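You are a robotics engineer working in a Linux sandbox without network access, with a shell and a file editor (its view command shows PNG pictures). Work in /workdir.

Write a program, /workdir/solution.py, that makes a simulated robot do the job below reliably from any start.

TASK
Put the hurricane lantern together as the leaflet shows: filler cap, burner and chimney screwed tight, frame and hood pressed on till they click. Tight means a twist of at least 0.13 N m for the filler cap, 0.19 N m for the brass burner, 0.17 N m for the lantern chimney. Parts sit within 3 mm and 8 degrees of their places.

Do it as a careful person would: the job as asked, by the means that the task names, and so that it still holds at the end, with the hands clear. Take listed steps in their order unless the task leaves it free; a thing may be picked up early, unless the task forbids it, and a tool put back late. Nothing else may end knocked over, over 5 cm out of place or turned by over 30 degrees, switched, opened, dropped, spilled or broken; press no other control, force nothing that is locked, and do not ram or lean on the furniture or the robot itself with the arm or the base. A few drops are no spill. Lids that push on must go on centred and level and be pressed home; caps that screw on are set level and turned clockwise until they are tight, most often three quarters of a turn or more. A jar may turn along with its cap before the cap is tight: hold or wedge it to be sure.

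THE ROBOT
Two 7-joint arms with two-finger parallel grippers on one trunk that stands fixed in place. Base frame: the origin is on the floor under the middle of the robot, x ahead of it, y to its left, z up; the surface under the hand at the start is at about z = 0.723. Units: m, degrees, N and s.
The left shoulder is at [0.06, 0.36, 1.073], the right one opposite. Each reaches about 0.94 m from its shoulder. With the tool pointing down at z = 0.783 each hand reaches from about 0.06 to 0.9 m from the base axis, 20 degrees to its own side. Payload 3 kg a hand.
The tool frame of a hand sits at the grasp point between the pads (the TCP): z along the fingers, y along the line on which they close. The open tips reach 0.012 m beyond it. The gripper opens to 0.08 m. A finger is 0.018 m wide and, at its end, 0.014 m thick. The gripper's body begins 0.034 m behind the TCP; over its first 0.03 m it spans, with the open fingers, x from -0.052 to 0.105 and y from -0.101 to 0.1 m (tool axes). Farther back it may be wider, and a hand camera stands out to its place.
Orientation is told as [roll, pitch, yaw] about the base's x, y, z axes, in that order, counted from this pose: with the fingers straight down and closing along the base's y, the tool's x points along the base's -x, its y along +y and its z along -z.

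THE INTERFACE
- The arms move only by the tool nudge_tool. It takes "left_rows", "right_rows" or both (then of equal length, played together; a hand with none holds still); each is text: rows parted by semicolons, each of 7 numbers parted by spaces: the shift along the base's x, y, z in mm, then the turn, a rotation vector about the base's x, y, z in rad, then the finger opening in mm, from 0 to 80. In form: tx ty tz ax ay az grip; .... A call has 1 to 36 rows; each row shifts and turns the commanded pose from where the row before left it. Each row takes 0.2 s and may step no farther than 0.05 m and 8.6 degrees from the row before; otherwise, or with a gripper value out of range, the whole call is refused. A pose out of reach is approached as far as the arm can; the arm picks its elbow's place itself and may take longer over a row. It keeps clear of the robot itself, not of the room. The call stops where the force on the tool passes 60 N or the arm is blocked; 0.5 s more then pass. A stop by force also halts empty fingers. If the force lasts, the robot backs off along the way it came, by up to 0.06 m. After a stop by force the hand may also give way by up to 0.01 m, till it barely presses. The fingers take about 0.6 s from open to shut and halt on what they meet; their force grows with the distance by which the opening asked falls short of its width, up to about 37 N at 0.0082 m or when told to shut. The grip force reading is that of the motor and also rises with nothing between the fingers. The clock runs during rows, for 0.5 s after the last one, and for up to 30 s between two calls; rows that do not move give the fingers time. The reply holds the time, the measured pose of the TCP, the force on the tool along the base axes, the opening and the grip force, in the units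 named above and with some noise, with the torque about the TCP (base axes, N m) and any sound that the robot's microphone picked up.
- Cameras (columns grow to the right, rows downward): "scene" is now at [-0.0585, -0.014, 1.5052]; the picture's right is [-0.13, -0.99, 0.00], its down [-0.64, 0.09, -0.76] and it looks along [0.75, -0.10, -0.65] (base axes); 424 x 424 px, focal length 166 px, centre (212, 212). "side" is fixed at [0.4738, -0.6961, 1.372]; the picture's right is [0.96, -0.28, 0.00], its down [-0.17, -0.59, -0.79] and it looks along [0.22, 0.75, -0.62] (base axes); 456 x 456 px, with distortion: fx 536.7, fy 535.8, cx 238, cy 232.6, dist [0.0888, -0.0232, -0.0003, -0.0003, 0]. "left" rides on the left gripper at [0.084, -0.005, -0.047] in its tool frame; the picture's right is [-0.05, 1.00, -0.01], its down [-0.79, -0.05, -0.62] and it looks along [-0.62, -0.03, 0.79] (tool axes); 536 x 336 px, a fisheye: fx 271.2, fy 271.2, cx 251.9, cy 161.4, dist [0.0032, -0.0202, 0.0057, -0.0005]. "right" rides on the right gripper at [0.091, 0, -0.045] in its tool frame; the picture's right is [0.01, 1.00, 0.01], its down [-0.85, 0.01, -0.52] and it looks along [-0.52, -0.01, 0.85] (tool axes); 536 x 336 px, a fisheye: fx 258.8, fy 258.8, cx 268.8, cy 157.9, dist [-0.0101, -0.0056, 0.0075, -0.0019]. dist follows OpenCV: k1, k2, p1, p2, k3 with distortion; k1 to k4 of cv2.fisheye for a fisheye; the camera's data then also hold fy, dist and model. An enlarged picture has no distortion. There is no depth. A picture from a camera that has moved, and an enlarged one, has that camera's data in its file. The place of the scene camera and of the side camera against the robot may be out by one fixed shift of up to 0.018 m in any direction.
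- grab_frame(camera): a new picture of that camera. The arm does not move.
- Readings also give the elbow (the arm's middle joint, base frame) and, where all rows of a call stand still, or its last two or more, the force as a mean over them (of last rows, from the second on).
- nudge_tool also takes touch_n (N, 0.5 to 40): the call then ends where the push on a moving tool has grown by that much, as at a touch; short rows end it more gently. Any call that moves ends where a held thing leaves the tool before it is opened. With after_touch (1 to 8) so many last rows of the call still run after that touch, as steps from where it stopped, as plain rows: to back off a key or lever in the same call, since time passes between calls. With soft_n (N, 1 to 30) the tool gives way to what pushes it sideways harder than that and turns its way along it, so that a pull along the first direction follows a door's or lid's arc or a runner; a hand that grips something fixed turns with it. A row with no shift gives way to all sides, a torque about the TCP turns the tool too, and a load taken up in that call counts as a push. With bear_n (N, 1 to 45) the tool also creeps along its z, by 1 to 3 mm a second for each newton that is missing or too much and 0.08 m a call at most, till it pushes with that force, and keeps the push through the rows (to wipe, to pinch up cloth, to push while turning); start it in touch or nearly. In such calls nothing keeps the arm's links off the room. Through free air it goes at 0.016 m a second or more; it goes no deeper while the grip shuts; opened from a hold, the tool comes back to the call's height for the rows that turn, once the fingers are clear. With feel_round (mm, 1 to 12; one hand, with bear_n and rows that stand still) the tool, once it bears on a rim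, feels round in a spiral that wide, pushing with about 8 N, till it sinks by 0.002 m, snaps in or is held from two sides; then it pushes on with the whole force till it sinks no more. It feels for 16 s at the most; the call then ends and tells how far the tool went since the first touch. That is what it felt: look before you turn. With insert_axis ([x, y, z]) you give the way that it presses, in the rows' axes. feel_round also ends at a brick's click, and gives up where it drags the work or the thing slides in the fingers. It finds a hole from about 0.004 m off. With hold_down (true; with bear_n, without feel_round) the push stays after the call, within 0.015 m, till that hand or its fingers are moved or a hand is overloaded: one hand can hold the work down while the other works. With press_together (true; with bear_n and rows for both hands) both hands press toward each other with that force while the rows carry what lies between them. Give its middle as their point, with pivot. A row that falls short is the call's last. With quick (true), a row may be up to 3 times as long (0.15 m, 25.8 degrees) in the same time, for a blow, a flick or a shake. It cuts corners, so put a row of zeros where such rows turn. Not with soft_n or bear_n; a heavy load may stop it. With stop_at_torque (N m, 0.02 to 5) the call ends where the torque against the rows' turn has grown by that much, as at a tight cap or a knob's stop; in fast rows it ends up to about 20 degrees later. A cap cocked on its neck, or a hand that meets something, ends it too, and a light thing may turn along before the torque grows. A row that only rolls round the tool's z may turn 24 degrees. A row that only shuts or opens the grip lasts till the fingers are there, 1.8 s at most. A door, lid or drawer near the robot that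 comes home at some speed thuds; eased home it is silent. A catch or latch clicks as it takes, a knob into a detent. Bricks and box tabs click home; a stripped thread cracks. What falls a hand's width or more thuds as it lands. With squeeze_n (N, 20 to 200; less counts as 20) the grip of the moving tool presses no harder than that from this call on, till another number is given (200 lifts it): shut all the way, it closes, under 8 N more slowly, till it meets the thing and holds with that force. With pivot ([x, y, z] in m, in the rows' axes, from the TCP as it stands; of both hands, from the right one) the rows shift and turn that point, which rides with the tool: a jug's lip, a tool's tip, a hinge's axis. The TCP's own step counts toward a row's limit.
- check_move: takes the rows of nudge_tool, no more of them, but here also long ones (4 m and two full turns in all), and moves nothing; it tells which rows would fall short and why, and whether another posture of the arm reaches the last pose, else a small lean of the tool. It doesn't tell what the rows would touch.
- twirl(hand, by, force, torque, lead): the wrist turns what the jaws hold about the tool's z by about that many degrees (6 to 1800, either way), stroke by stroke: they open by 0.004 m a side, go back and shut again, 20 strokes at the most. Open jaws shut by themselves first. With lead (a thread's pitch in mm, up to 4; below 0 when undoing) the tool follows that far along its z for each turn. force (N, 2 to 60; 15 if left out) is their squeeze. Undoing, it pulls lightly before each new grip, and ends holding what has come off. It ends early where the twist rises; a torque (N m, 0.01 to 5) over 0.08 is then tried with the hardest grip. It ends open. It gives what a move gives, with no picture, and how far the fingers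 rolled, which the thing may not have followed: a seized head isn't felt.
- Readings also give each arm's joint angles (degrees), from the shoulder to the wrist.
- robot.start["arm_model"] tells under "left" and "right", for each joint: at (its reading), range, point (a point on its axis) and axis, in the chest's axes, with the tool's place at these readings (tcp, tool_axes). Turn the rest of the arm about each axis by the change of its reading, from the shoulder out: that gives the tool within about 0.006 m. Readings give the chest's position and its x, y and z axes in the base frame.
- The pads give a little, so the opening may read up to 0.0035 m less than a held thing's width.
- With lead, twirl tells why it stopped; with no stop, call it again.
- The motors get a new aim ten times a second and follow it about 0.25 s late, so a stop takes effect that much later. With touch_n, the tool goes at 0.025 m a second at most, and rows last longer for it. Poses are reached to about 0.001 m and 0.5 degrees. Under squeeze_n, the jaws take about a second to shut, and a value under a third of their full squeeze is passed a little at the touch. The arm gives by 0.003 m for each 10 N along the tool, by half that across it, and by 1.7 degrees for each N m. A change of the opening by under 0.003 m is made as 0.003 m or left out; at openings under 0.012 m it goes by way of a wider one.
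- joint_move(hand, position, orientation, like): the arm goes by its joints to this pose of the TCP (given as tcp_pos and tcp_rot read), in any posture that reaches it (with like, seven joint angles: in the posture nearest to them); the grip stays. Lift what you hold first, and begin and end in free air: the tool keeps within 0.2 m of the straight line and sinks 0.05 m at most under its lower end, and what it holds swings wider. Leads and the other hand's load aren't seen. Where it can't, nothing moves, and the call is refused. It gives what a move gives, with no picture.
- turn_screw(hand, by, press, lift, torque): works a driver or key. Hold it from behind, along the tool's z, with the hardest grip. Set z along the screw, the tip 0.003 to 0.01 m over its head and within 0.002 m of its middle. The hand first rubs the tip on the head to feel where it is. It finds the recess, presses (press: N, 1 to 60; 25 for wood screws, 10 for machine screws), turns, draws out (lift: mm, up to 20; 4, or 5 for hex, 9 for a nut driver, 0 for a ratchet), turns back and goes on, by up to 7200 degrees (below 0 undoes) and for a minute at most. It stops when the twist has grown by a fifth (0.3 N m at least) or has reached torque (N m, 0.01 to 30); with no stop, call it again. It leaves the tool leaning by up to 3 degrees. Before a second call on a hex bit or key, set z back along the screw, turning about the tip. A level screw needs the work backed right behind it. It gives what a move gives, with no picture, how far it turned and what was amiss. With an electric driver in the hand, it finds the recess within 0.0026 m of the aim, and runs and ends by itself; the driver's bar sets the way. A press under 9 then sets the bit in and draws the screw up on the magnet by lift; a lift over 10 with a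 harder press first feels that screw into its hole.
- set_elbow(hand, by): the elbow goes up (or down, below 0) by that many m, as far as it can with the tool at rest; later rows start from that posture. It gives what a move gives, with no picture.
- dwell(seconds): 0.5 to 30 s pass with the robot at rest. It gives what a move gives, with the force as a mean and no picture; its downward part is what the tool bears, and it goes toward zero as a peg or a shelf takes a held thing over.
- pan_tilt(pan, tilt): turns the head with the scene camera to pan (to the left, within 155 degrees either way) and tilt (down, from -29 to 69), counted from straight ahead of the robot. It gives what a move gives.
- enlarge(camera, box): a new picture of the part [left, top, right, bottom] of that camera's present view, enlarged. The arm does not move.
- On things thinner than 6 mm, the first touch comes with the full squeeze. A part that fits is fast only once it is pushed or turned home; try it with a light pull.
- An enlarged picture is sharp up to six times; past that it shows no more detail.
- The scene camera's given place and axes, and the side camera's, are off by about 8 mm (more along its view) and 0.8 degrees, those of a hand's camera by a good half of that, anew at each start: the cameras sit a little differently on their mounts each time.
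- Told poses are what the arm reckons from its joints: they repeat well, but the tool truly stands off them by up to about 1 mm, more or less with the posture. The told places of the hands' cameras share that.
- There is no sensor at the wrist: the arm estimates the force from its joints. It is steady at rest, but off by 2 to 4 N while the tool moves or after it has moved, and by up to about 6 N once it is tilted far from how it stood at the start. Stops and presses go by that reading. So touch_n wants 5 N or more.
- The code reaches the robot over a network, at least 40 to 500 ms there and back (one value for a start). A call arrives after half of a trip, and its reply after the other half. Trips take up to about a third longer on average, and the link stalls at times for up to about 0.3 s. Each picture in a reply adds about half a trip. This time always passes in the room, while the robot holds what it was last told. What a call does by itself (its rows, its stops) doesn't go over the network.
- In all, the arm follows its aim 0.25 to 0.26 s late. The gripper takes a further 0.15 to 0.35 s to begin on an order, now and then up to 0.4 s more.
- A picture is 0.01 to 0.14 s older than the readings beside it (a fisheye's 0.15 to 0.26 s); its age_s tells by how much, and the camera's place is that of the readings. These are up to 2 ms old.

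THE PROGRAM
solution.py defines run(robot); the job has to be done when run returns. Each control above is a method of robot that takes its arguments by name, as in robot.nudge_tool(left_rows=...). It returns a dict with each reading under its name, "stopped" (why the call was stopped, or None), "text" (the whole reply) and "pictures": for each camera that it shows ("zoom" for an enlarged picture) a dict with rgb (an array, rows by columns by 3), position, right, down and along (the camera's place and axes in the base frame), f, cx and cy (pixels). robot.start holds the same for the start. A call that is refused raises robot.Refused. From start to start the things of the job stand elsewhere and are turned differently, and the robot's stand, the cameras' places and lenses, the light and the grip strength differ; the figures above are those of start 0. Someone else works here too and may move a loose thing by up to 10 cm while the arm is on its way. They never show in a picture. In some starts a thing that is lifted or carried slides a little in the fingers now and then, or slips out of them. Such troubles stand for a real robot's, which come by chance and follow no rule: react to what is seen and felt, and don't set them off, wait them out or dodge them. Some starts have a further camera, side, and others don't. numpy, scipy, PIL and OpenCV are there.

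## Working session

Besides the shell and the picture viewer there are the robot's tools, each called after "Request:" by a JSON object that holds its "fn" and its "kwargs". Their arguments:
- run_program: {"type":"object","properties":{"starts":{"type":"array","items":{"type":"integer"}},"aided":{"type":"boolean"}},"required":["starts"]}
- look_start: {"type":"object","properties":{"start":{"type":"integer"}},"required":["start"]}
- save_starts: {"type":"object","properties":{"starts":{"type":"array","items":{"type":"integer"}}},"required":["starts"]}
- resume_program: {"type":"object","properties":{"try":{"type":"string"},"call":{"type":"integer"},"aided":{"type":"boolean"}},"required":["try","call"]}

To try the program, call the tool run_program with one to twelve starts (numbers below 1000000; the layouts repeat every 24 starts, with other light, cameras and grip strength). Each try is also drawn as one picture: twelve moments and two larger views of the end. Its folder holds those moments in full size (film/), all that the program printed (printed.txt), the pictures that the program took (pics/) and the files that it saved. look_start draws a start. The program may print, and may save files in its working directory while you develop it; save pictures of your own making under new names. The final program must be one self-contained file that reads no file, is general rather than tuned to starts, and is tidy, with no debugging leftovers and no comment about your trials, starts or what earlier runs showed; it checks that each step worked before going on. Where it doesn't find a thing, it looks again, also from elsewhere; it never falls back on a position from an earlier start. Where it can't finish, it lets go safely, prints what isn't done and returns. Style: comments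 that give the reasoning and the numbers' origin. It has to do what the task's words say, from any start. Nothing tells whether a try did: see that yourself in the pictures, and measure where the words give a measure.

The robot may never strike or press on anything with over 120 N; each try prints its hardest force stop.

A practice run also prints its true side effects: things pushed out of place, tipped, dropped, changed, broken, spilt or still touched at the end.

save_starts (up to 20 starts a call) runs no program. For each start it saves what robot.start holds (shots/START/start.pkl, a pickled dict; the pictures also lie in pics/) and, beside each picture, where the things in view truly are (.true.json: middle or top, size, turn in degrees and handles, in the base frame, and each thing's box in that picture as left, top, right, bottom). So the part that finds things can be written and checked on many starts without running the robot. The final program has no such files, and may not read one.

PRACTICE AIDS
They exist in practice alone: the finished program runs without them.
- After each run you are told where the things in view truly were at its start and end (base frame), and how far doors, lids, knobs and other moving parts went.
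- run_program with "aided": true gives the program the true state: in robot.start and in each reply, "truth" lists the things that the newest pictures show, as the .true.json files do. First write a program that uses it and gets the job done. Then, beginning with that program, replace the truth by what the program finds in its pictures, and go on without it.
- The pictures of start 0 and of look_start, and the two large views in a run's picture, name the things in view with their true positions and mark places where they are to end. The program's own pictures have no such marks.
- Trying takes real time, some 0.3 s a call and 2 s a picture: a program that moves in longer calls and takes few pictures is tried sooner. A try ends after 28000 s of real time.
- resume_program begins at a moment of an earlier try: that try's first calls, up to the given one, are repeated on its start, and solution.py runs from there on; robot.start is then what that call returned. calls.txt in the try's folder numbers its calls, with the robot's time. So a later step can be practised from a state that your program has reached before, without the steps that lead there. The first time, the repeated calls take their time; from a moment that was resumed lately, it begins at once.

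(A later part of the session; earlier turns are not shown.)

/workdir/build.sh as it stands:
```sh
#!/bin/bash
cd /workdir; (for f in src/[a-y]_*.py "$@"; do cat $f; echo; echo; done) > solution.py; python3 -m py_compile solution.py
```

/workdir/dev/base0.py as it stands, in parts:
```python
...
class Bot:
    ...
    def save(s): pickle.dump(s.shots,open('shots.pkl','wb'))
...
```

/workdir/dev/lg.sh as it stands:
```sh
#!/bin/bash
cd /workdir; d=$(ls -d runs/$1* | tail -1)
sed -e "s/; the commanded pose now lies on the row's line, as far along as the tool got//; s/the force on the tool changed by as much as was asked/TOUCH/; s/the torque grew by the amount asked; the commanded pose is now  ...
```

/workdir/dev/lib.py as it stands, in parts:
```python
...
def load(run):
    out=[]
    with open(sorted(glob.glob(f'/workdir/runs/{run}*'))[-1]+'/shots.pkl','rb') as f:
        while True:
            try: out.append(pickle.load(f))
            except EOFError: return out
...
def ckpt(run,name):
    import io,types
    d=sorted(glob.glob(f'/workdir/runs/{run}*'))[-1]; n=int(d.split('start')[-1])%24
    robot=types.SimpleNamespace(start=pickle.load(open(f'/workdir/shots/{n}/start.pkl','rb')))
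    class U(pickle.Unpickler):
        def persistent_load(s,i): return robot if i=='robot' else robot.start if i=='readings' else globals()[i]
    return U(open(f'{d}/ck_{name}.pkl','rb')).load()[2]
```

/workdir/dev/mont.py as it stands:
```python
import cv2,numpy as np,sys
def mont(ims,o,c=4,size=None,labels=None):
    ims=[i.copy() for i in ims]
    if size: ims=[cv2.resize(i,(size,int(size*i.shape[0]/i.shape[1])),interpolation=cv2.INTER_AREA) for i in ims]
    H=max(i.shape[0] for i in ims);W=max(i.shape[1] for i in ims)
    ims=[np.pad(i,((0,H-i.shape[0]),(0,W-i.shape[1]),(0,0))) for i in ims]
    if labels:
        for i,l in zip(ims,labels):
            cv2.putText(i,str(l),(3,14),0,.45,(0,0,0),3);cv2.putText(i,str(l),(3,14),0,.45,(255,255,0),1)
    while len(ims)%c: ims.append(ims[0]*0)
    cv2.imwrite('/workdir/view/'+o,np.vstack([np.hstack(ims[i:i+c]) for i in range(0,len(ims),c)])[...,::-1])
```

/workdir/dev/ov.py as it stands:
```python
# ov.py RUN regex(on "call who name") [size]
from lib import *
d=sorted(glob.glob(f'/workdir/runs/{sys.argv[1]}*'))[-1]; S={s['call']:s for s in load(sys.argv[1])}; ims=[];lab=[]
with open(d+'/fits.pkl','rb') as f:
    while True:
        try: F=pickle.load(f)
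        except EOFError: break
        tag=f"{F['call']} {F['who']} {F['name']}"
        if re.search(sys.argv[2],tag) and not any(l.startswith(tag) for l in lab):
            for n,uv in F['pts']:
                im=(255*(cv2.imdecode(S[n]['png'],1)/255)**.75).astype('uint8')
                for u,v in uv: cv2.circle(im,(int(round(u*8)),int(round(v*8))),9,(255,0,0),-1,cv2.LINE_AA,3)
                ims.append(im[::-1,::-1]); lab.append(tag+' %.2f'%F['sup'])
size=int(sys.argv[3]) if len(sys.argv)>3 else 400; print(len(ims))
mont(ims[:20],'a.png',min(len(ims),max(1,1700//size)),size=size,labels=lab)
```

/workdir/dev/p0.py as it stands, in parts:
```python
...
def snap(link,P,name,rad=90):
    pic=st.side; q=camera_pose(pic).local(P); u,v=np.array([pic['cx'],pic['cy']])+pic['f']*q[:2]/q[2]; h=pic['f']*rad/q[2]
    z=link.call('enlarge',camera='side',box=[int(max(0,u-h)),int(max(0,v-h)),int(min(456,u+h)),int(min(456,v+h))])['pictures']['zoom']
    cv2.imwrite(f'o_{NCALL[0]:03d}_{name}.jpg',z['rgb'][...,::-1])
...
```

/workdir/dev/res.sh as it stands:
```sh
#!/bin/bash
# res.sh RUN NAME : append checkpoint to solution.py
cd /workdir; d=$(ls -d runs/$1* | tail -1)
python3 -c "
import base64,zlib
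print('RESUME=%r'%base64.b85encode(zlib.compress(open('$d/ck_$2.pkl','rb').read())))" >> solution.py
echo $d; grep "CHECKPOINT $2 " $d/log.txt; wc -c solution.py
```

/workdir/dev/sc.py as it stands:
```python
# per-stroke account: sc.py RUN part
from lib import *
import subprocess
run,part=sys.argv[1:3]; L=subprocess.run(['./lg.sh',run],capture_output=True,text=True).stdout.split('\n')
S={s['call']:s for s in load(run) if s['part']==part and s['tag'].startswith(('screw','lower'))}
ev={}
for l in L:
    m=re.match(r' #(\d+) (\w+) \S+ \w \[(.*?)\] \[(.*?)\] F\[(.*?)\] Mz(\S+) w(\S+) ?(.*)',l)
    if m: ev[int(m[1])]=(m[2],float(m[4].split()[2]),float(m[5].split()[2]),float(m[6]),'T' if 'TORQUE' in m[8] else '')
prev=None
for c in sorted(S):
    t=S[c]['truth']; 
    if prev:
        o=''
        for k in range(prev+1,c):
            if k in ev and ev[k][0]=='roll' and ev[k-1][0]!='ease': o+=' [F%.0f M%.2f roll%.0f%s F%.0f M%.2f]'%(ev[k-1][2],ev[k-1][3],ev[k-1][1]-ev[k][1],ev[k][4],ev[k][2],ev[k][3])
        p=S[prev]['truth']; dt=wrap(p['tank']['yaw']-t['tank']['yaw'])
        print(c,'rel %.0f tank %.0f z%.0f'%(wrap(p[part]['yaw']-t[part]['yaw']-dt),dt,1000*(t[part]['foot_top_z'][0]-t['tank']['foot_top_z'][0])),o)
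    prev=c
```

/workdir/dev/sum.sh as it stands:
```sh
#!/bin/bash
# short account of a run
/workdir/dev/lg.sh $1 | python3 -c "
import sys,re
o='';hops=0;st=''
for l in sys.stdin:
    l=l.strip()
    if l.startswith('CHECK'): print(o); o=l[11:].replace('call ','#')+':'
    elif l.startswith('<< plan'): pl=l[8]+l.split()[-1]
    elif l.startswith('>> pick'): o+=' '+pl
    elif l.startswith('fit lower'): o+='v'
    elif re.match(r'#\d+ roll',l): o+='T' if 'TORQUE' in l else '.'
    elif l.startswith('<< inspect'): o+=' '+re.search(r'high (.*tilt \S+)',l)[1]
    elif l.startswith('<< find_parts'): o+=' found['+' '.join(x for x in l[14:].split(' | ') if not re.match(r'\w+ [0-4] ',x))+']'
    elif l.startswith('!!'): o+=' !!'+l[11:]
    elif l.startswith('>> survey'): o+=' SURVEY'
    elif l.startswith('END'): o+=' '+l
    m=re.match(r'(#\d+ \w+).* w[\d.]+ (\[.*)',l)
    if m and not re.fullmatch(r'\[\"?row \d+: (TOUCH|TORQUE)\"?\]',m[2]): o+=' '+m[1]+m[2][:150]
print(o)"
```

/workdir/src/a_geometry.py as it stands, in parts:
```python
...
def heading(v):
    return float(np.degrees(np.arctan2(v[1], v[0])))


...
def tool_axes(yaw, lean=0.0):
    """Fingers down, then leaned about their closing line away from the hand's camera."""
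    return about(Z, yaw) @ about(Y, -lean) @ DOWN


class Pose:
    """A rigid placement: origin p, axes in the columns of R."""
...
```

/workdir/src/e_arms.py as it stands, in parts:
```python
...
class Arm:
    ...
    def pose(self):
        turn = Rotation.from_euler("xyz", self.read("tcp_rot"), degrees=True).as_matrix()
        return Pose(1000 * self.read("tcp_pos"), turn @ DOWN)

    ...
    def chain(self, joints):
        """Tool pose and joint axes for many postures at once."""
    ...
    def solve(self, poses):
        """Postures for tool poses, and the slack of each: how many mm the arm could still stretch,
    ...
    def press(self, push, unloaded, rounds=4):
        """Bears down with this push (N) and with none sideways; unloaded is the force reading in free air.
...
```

```bash
cd /workdir; sed -i 's#d=$(ls -d runs/$1\* | tail -1)#d=$(ls -d runs/$1* | head -1)#' dev/lg.sh dev/res.sh; sed -i "s#{run}\*'))\[-1\]#{run}*'))[0]#" dev/lib.py; sed -i "s#}\*'))\[-1\]#}*'))[0]#" dev/ov.py
cat > dev/brief.sh <<'E'
#!/bin/bash
for d in /workdir/runs/$1*; do b=$(basename $d); echo "== $b $(/workdir/dev/sum.sh $b | sed -e 's/ off \[[^]]*\] tilt [0-2]\.[0-9]//g; s/ home//; s/#[0-9]* press[_home]*\[heard: snap[^]]*\]/snap/; s/END.*//; s/ found\[\]//g' | grep -v "^\w* #[0-9]*: [lr]-\?[0-9]*v\?\( snap\)\?\([.T]*TT\)\? *$" | grep . | cut -c1-${2:-420})"; done
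E
chmod +x dev/brief.sh; dev/brief.sh 026 | grep -A3 "start[12] "| grep -v "start1[1-3]" | head -12; dev/lg.sh 026_start1 | sed -n '/CHECKPOINT chimney/,/>> screw/p' | grep -v "travel.*w\(79\|80\)\|survey\|plan\|inspect" | cut -c1-170 | head -42;  cd dev; python3 sc.py 026_start12 cap; python3 sc.py 026_start12 burner
```

```text
== 026_start1 chimney #415: l30 #423 pick[the left forearm leant on something, up to 51 N, hardest press of base, trunk or arm so far: 51 N] #424 pick[the left forearm leant on something, up to 50 N, hardest press of base, trunk or arm so far: 51 N] !!pick it is not in the fingers as it should be T:chimney [870, 151, 748] y-127 t0 z[732, 764] #425 ease[the left forearm leant on something, up to 44 N, hardest press of base, trunk o
hood #600: #601 travel[hardest press of base, trunk or arm so far: 51 N] #603 travel[hardest press of base, trunk or arm so far: 51 N] l0 #605 travel[hardest press of base, trunk or arm so far: 51 N] #607 pick[hardest press of base, trunk or arm so far: 51 N] #608 pick[hardest press of base, trunk or arm so far: 51 N] #609 pick[hardest press of base, trunk or arm so far: 51 N] #610 pick[hardest press of base, trunk o
--
== 026_start2 tank #1: found[guard 10 t1/0] r10
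globe #320: r10vv
guard #353: r0 !!pick it has been moved T:guard [846, -232, 755] y-88 t0 z[729, 781] SURVEY r0v
== 026_start22 globe #301: l10vvvvv
CHECKPOINT chimney call 415
>> locate chimney (1345s)
 fit locate chimney [877.5 149.6 731.3] d [-0.3 0.4 -0.3] tilt 0.2 sup 0.72 err[-0.4 -0.4 -0.8] t0
 fit locate chimney [877.6 149.6 731.3] d [0.1 -0. -0.] tilt 0.0 sup 0.71 err[-0.4 -0.4 -0.7] t0
>> pick chimney (1353s)
 #420 travel t1004/2.3 l [878. 150. 784.8] [0. -30.1 -15.] F[-0.2 -0.1 0.4] Mz-0.01 w60.0 
 fit pick chimney [877.8 149.6 731.1] d [0.1 0. -0.2] tilt 0.0 sup 0.61 err[-0.2 -0.4 -0.9] t0
 #422 pick t1006/1.2 l [878. 150. 784.8] [0. -30.1 -15.] F[-0.2 -0.1 0.5] Mz-0.01 w60.0 
 #423 pick t1009/5.5 l [883.4 148.1 773.7] [-0.3 -31.4 -14.7] F[-1.7 -1. 0.3] Mz-0.06 w60.0 [the left forearm leant on something, up to 51 N, hardest press of base, trunk
 #424 pick t1010/7.3 l [883.5 147.7 773.7] [-0.2 -31.4 -14.8] F[-1.3 -0.8 1.2] Mz-0.09 w0.0 [the left forearm leant on something, up to 50 N, hardest press of base, trunk
!! TROUBLE pick it is not in the fingers as it should be T:chimney [870, 151, 748] y-127 t0 z[732, 764]
>> let_go (1370s)
 #425 ease t1013/8.2 l [883.5 148.2 773.4] [-0.4 -31.1 -14.7] F[-1.8 -0.4 0.4] Mz-0.06 w8.0 [the left forearm leant on something, up to 44 N, hardest press of base, trunk
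 #426 let_go t1016/1.5 l [883.9 148. 803.] [-0.4 -31.1 -14.7] F[-0.3 -0.1 -1.] Mz-0.14 w8.0 [hardest press of base, trunk or arm so far: 51 N]
>> find_parts (1422s)
<< find_parts chimney 1 t0/0 | hood 2 t1/0
 fit measure_lantern ? [684.5 29.4 732.1] d [1.2 0.1 -0.9] tilt 0.0 sup 0.61 
 fit measure_lantern tank [684.1 29.1 732.4] d [-0.4 -0.2 0.3] tilt 0.0 yaw -117.5 sup 0.53 err[1.1 -0.9 0.4] t0
 fit measure_lantern ? [683.1 29.4 731.] d [-0.9 0.3 -1.3] tilt 0.0 sup 0.66 
 fit measure_lantern tank [682.9 29.5 731.1] d [-0.3 0. 0.1] tilt 0.0 yaw -117.3 sup 0.55 err[-0.1 -0.5 -0.9] t0
>> locate chimney (1452s)
 fit locate chimney [869.8 151. 731.1] d [0. -0.2 -0.5] tilt 0.3 sup 0.73 err[-0.1 0. -1.] t0
 fit locate chimney [869.9 151. 731.1] d [0.1 -0. -0.] tilt 0.0 sup 0.72 err[-0.1 0. -0.9] t0
>> pick chimney (1461s)
 #461 travel t1097/2.3 l [869.8 150.8 784.2] [0.1 -30.1 -14.9] F[0.2 -0.4 0.1] Mz-0.35 w60.4 [hardest press of base, trunk or arm so far: 51 N]
 fit pick chimney [869.9 151.1 731.3] d [0. 0. 0.2] tilt 0.0 sup 0.61 err[-0.1 0.1 -0.7] t0
 #463 pick t1099/1.0 l [869.9 150.8 784.3] [0.1 -30.1 -14.9] F[0.1 -0.5 0.1] Mz-0.34 w60.4 [hardest press of base, trunk or arm so far: 51 N]
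 #464 pick t1102/4.3 l [873.2 150.1 767.7] [-0.1 -30.9 -14.8] F[-0.1 -0.3 0.8] Mz-0.16 w60.4 [the left forearm leant on something, up to 30 N, hardest press of base, trun
 #465 pick t1104/6.4 l [872.8 150. 767.6] [-0.2 -30.9 -14.9] F[4.6 -1.8 12.8] Mz-0.03 w41.0 [the left forearm leant on something, up to 30 N, hardest press of base, trunk
!! TROUBLE pick it is not in the fingers as it should be T:chimney [870, 151, 748] y-127 t0 z[732, 764]
>> let_go (1476s)
 #466 let_go t1106/5.4 l [869.4 151.6 767.7] [-0.2 -29.9 -15.] F[-0.9 -1. 0.5] Mz-0.22 w41.2 [hardest press of base, trunk or arm so far: 51 N]
>> set_down (1481s)
 #467 travel t1108/2.2 l [872.9 150.2 775.9] [-0.1 -30.8 -15.1] F[-0.4 0.3 0.3] Mz-0.16 w41.2 [hardest press of base, trunk or arm so far: 51 N]
 #468 set_down t1110/4.2 l [873.3 150.5 767.6] [-0.2 -30.9 -15.] F[-0.7 1.4 5.] Mz-0.07 w41.2 [hardest press of base, trunk or arm so far: 51 N]
 #469 ease t1112/4.8 l [873.1 150.5 767.6] [-0.1 -30.9 -15.1] F[0.3 0.4 0.7] Mz-0.05 w60.0 [hardest press of base, trunk or arm so far: 51 N]
 #470 release t1115/1.3 l [873.4 150.6 792.3] [-0.1 -30.8 -15.1] F[-0.5 0.9 0.5] Mz-0.2 w60.0 [hardest press of base, trunk or arm so far: 51 N]
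 #471 ease t1117/1.2 l [873.4 150.5 792.3] [-0.1 -30.9 -15.1] F[-0.4 0.9 0.4] Mz-0.19 w68.0 [hardest press of base, trunk or arm so far: 51 N]
 #472 let_go t1119/1.5 l [873.4 150.5 822.] [-0.1 -30.9 -15.1] F[0.4 -0.1 -0.4] Mz-0.01 w68.0 [hardest press of base, trunk or arm so far: 51 N]
>> find_parts (1540s)
<< find_parts chimney 1 t0/0 | hood 2 t1/0
 fit measure_lantern ? [686.2 29. 732.2] d [1.6 0.2 0.1] tilt 0.0 sup 0.62 
```

```bash
cd /workdir; ls runs/026_start1/film; sed -n '420,425p' runs/026_start1/calls.txt | cut -c1-200; cd dev; python3 - <<'E'
from lib import *
j=ckpt('026_start1','chimney'); a=j.arms[0]
print(j.lantern.pose.p, heading(j.lantern.pose.R[:,0]))
J,_=a.solve([Pose([878,150,774],tool_axes(-15,30))]); print(np.degrees(J)); c=a.chain(J); print(c[3][0],c[2][0][4:])
print([(s['call'],s['truth']['tank']['centre'],s['truth']['tank']['yaw']) for s in load('026_start1') if s['part']=='chimney' and s['tag'].startswith(('pick','look_from/look_round/m'))])
from PIL import Image
mont([np.array(Image.open('/workdir/start0/pics/000_scene.png').convert('RGB')),np.array(Image.open('/workdir/start0/pics/000_side.png').convert('RGB'))],'a.png',2,size=640)
E
python3 sc.py 026_start12 cap; python3 sc.py 026_start12 burner
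```

```text
00_0s.png
01_42s.png
02_116s.png
03_169s.png
04_242s.png
05_343s.png
06_533s.png
07_738s.png
08_911s.png
09_1071s.png
10_1323s.png
11_1505s.png
420 1003.5 s nudge_tool
421 1004.1 s enlarge
422 1006.0 s nudge_tool
423 1008.8 s nudge_tool
424 1010.5 s nudge_tool
425 1013.3 s nudge_tool
[680.02  30.01 731.55] -115.85718241166848
[[14.16 69.5   0.35 62.78  0.25 17.74 -1.02]]
[[  60.2   359.9  1073.  ]
 [  60.2   359.9  1073.  ]
 [ 347.16  287.44 1183.7 ]
 [ 375.09  279.94 1106.47]
 [ 703.94  194.98  909.22]
 [ 703.94  194.98  909.22]
 [ 829.7   162.97  860.6 ]] [[-0.72  0.19  0.67]
 [ 0.24  0.97 -0.01]
 [-0.48  0.13  0.87]]
[(421, [0.68, 0.03, 0.755], -116.0), (449, [0.683, 0.03, 0.755], -117.0), (451, [0.683, 0.03, 0.755], -117.0), (454, [0.683, 0.03, 0.755], -117.0), (456, [0.683, 0.03, 0.755], -117.0), (462, [0.683, 0.03, 0.755], -117.0), (500, [0.685, 0.029, 0.755], -118.0), (502, [0.685, 0.029, 0.755], -118.0), (505, [0.685, 0.029, 0.755], -118.0), (507, [0.685, 0.029, 0.755], -118.0), (513, [0.685, 0.029, 0.755], -118.0), (597, [0.681, 0.031, 0.755], -114.0), (599, [0.681, 0.031, 0.755], -114.0)]
```

View /workdir/view/a.png

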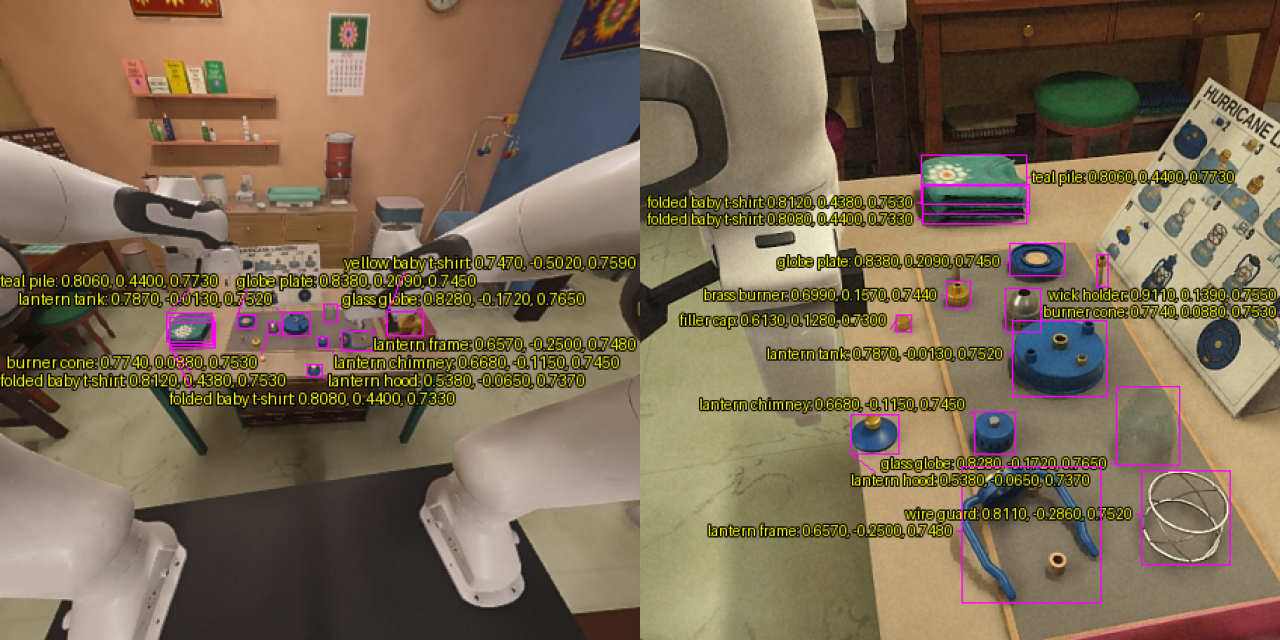

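```bash
cd /workdir/dev; sed -i "s/('screw','lower')/('screw','lower','follow_swing')/" sc.py; python3 sc.py 026_start12 cap; python3 sc.py 026_start12 burner | tail -4; python3 sc.py 026_start7 cap | tail -4;  python3 sc.py 026_start1 cap | tail -3; ./lg.sh 026_start13 | sed -n '/CHECKPOINT wick/,/>> survey/p' | sed '/>> survey/q' | cut -c1-150; python3 ov.py 026_start11 "^35[0-9] (check_hold|lower)" 330; cp ../view/a.png ../view/b.png;  python3 ov.py 026_start13 "^28[0-9] (locate|pick)" 330; python3 -c "
from PIL import Image
a,b=Image.open('../view/a.png'),Image.open('../view/b.png'); c=Image.new('RGB',(max(a.width,b.width),a.height+b.height)); c.paste(a,(0,0)); c.paste(b,(0,a.height)); c.save('../view/a.png')"
```

```text
92 rel 52 tank 13 z37  [F25 M-0.02 roll68T F-2 M0.11] [F24 M0.10 roll6 F23 M0.15]
104 rel -10 tank 0 z37  [F27 M0.07 roll6 F29 M0.09]
111 rel 8 tank 84 z37  [F28 M0.24 roll100 F30 M0.29]
125 rel -13 tank 1 z37  [F38 M0.18 roll2T F4 M0.23] [F36 M0.25 roll1T F5 M0.25]
169 rel 98 tank 0 z37  [F22 M0.19 roll100 F22 M0.09]
175 rel 92 tank -1 z36  [F26 M0.17 roll100 F19 M0.17]
181 rel 90 tank 0 z36  [F22 M0.15 roll100 F22 M0.16]
189 rel 60 tank 6 z35  [F20 M0.13 roll72T F-1 M0.07] [F24 M0.06 roll6 F24 M0.19]
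203 rel 24 tank 1 z35  [F28 M-0.02 roll4T F-1 M0.06] [F27 M-0.04 roll5T F-2 M0.06]
286 rel 106 tank 0 z35  [F21 M0.33 roll100 F21 M0.20]
292 rel 89 tank 0 z35  [F24 M0.26 roll100 F22 M0.17]
298 rel 92 tank -1 z34  [F21 M0.26 roll100 F23 M0.29]
311 rel 9 tank 16 z34  [F26 M0.07 roll30T F0 M0.17] [F21 M0.19 roll4T F-0 M0.19] [F28 M0.18 roll1T F0 M0.31]
120 rel 6 tank 0 z35  [F30 M0.17 roll6 F28 M0.12]
125 rel 94 tank 0 z35  [F29 M-0.05 roll100 F21 M0.13]
139 rel -2 tank 26 z35  [F27 M0.04 roll27T F1 M0.08] [F27 M-0.03 roll1T F3 M0.14] [F27 M0.15 roll6 F28 M0.19]
156 rel -4 tank 1 z35  [F36 M0.13 roll2T F4 M0.05] [F40 M0.08 roll1T F5 M0.12]
121 rel 99 tank 0 z32  [F26 M0.03 roll100 F23 M-0.05]
126 rel 54 tank 35 z32  [F21 M-0.04 roll100 F20 M0.01]
139 rel 0 tank 0 z32  [F30 M-0.10 roll1T F3 M-0.12] [F31 M-0.13 roll0T F4 M-0.15]
CHECKPOINT wick call 277
>> plan wick (1485s)
<< plan left lean 60
>> locate wick (1485s)
 #278 travel t571/2.4 l [767. 454.3 857.2] [-0.1 -0.1 -17.6] F[-0.4 1. 1.6] Mz0.11 w80.0 
 #280 travel t574/1.9 l [763. 454.2 857.5] [0.1 0. 32.1] F[0.2 0.3 2.3] Mz0.12 w80.0 
 fit locate wick [768.9 430.6 719.9] d [1.6 2.6 -3.1] tilt 51.9 sup 0.69 err[-0.7 1.4 4.6] t52
>> plan wick (1492s)
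<< plan left lean 60
>> pick wick (1492s)
 #282 travel t578/4.0 l [761.8 468.5 775.8] [0.1 -8. 99.9] F[-0.6 -0.6 1.3] Mz0.06 w28.5 
 fit pick wick [768.7 430.7 720.] d [-0.2 0.1 0.1] tilt 51.9 sup 0.32 err[0.1 -3.5 5.9] t85
!! TROUBLE pick it has been moved T:wick [765, 455, 724] y-174 t85 z[712, 736]
>> let_go (1498s)
 #284 ease t580/3.8 l [762.1 468.5 775.2] [0.1 -8. 99.9] F[0. -0.3 1.4] Mz0.07 w36.6 
 #285 let_go t583/3.3 l [761.9 469.1 805.3] [0.1 -8. 99.9] F[-0.1 0.2 1.2] Mz0.07 w36.6 
>> survey (1505s)
3
3
```

View /workdir/view/a.png

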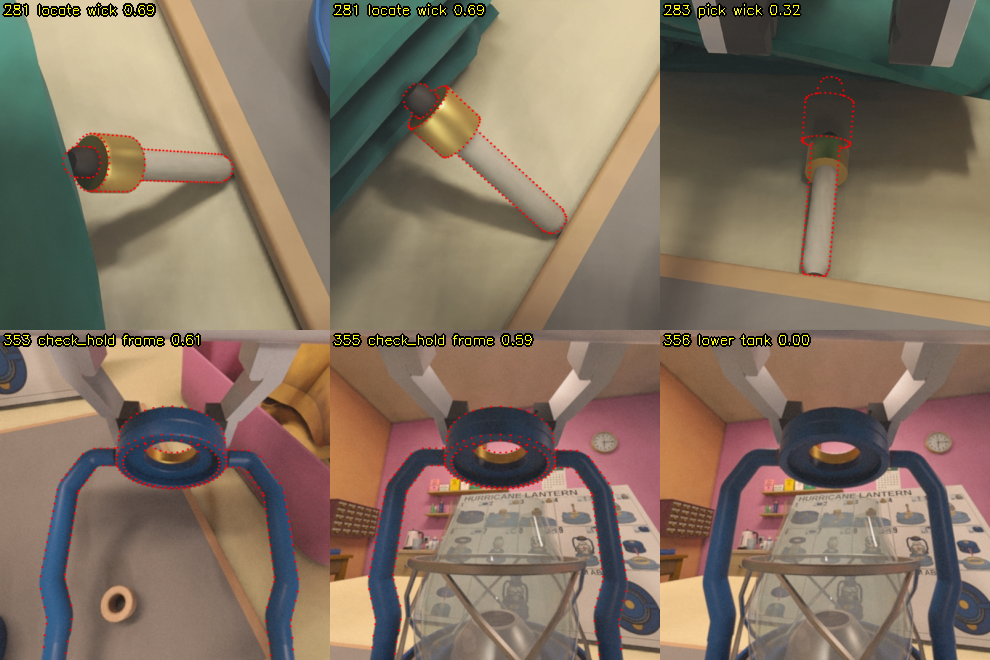

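```bash
cd /workdir && ls && wc -l src/* dev/* && cat build.sh && cat src/a_geometry.py src/b_shapes.py
```

```text
__pycache__
build.sh
dev
pics
runs
shots
solution.py
src
start0
view
     99 src/a_geometry.py
    173 src/b_shapes.py
    113 src/c_parts.py
    285 src/d_vision.py
    224 src/e_arms.py
    291 src/f_bench.py
    206 src/g_handling.py
    165 src/h_job.py
     68 dev/base0.py
      2 dev/brief.sh
     22 dev/c1.py
     24 dev/c2.py
     18 dev/c3.py
     16 dev/c4.py
     17 dev/cal.pkl
      1 dev/cal20.pkl
    106 dev/dbg.py
     15 dev/e1.py
     31 dev/e2.py
      8 dev/ed.py
     15 dev/f1.py
     24 dev/f2.py
     50 dev/f3.py
     13 dev/f4.py
     25 dev/found_24.pkl
     25 dev/found_25.pkl
     27 dev/found_26.pkl
     24 dev/found_27.pkl
     23 dev/found_28.pkl
     24 dev/found_29.pkl
     26 dev/found_30.pkl
     24 dev/found_31.pkl
     24 dev/found_32.pkl
     26 dev/found_33.pkl
     25 dev/found_34.pkl
     26 dev/found_35.pkl
     25 dev/found_36.pkl
     28 dev/found_37.pkl
     24 dev/found_38.pkl
     22 dev/found_39.pkl
     25 dev/found_40.pkl
     25 dev/found_41.pkl
     29 dev/found_42.pkl
     27 dev/found_43.pkl
     25 dev/found_44.pkl
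     26 dev/found_45.pkl
     24 dev/found_46.pkl
     25 dev/found_47.pkl
      9 dev/g1.py
     16 dev/g2.py
      9 dev/g3.py
     15 dev/g4.py
     18 dev/g5.py
      9 dev/g6.py
      7 dev/g7.py
      3 dev/lg.sh
     26 dev/lib.py
     44 dev/m1.py
     21 dev/m2.py
     19 dev/m3.py
     13 dev/m4.py
     35 dev/m5.py
      3 dev/mod.pkl
      7 dev/mod2.pkl
     11 dev/mont.py
      1 dev/opt.py
     15 dev/ov.py
     64 dev/p0.py
     22 dev/p1.py
     15 dev/p2.py
     15 dev/p3.py
     24 dev/p4.py
     17 dev/p5.py
     23 dev/p6.py
     18 dev/p7.py
     19 dev/p8.py
      7 dev/res.sh
      4 dev/s1.py
     12 dev/s2.py
     23 dev/s3.py
     14 dev/s4.py
     19 dev/sc.py
     55 dev/shapefit.py
      0 dev/src_v1
     20 dev/sum.sh
     35 dev/t1.py
     11 dev/t2.py
     17 dev/t3.py
     22 dev/t4.py
     10 dev/truth.py
   3337 totalwc: dev/src_v1: Is a directory
```

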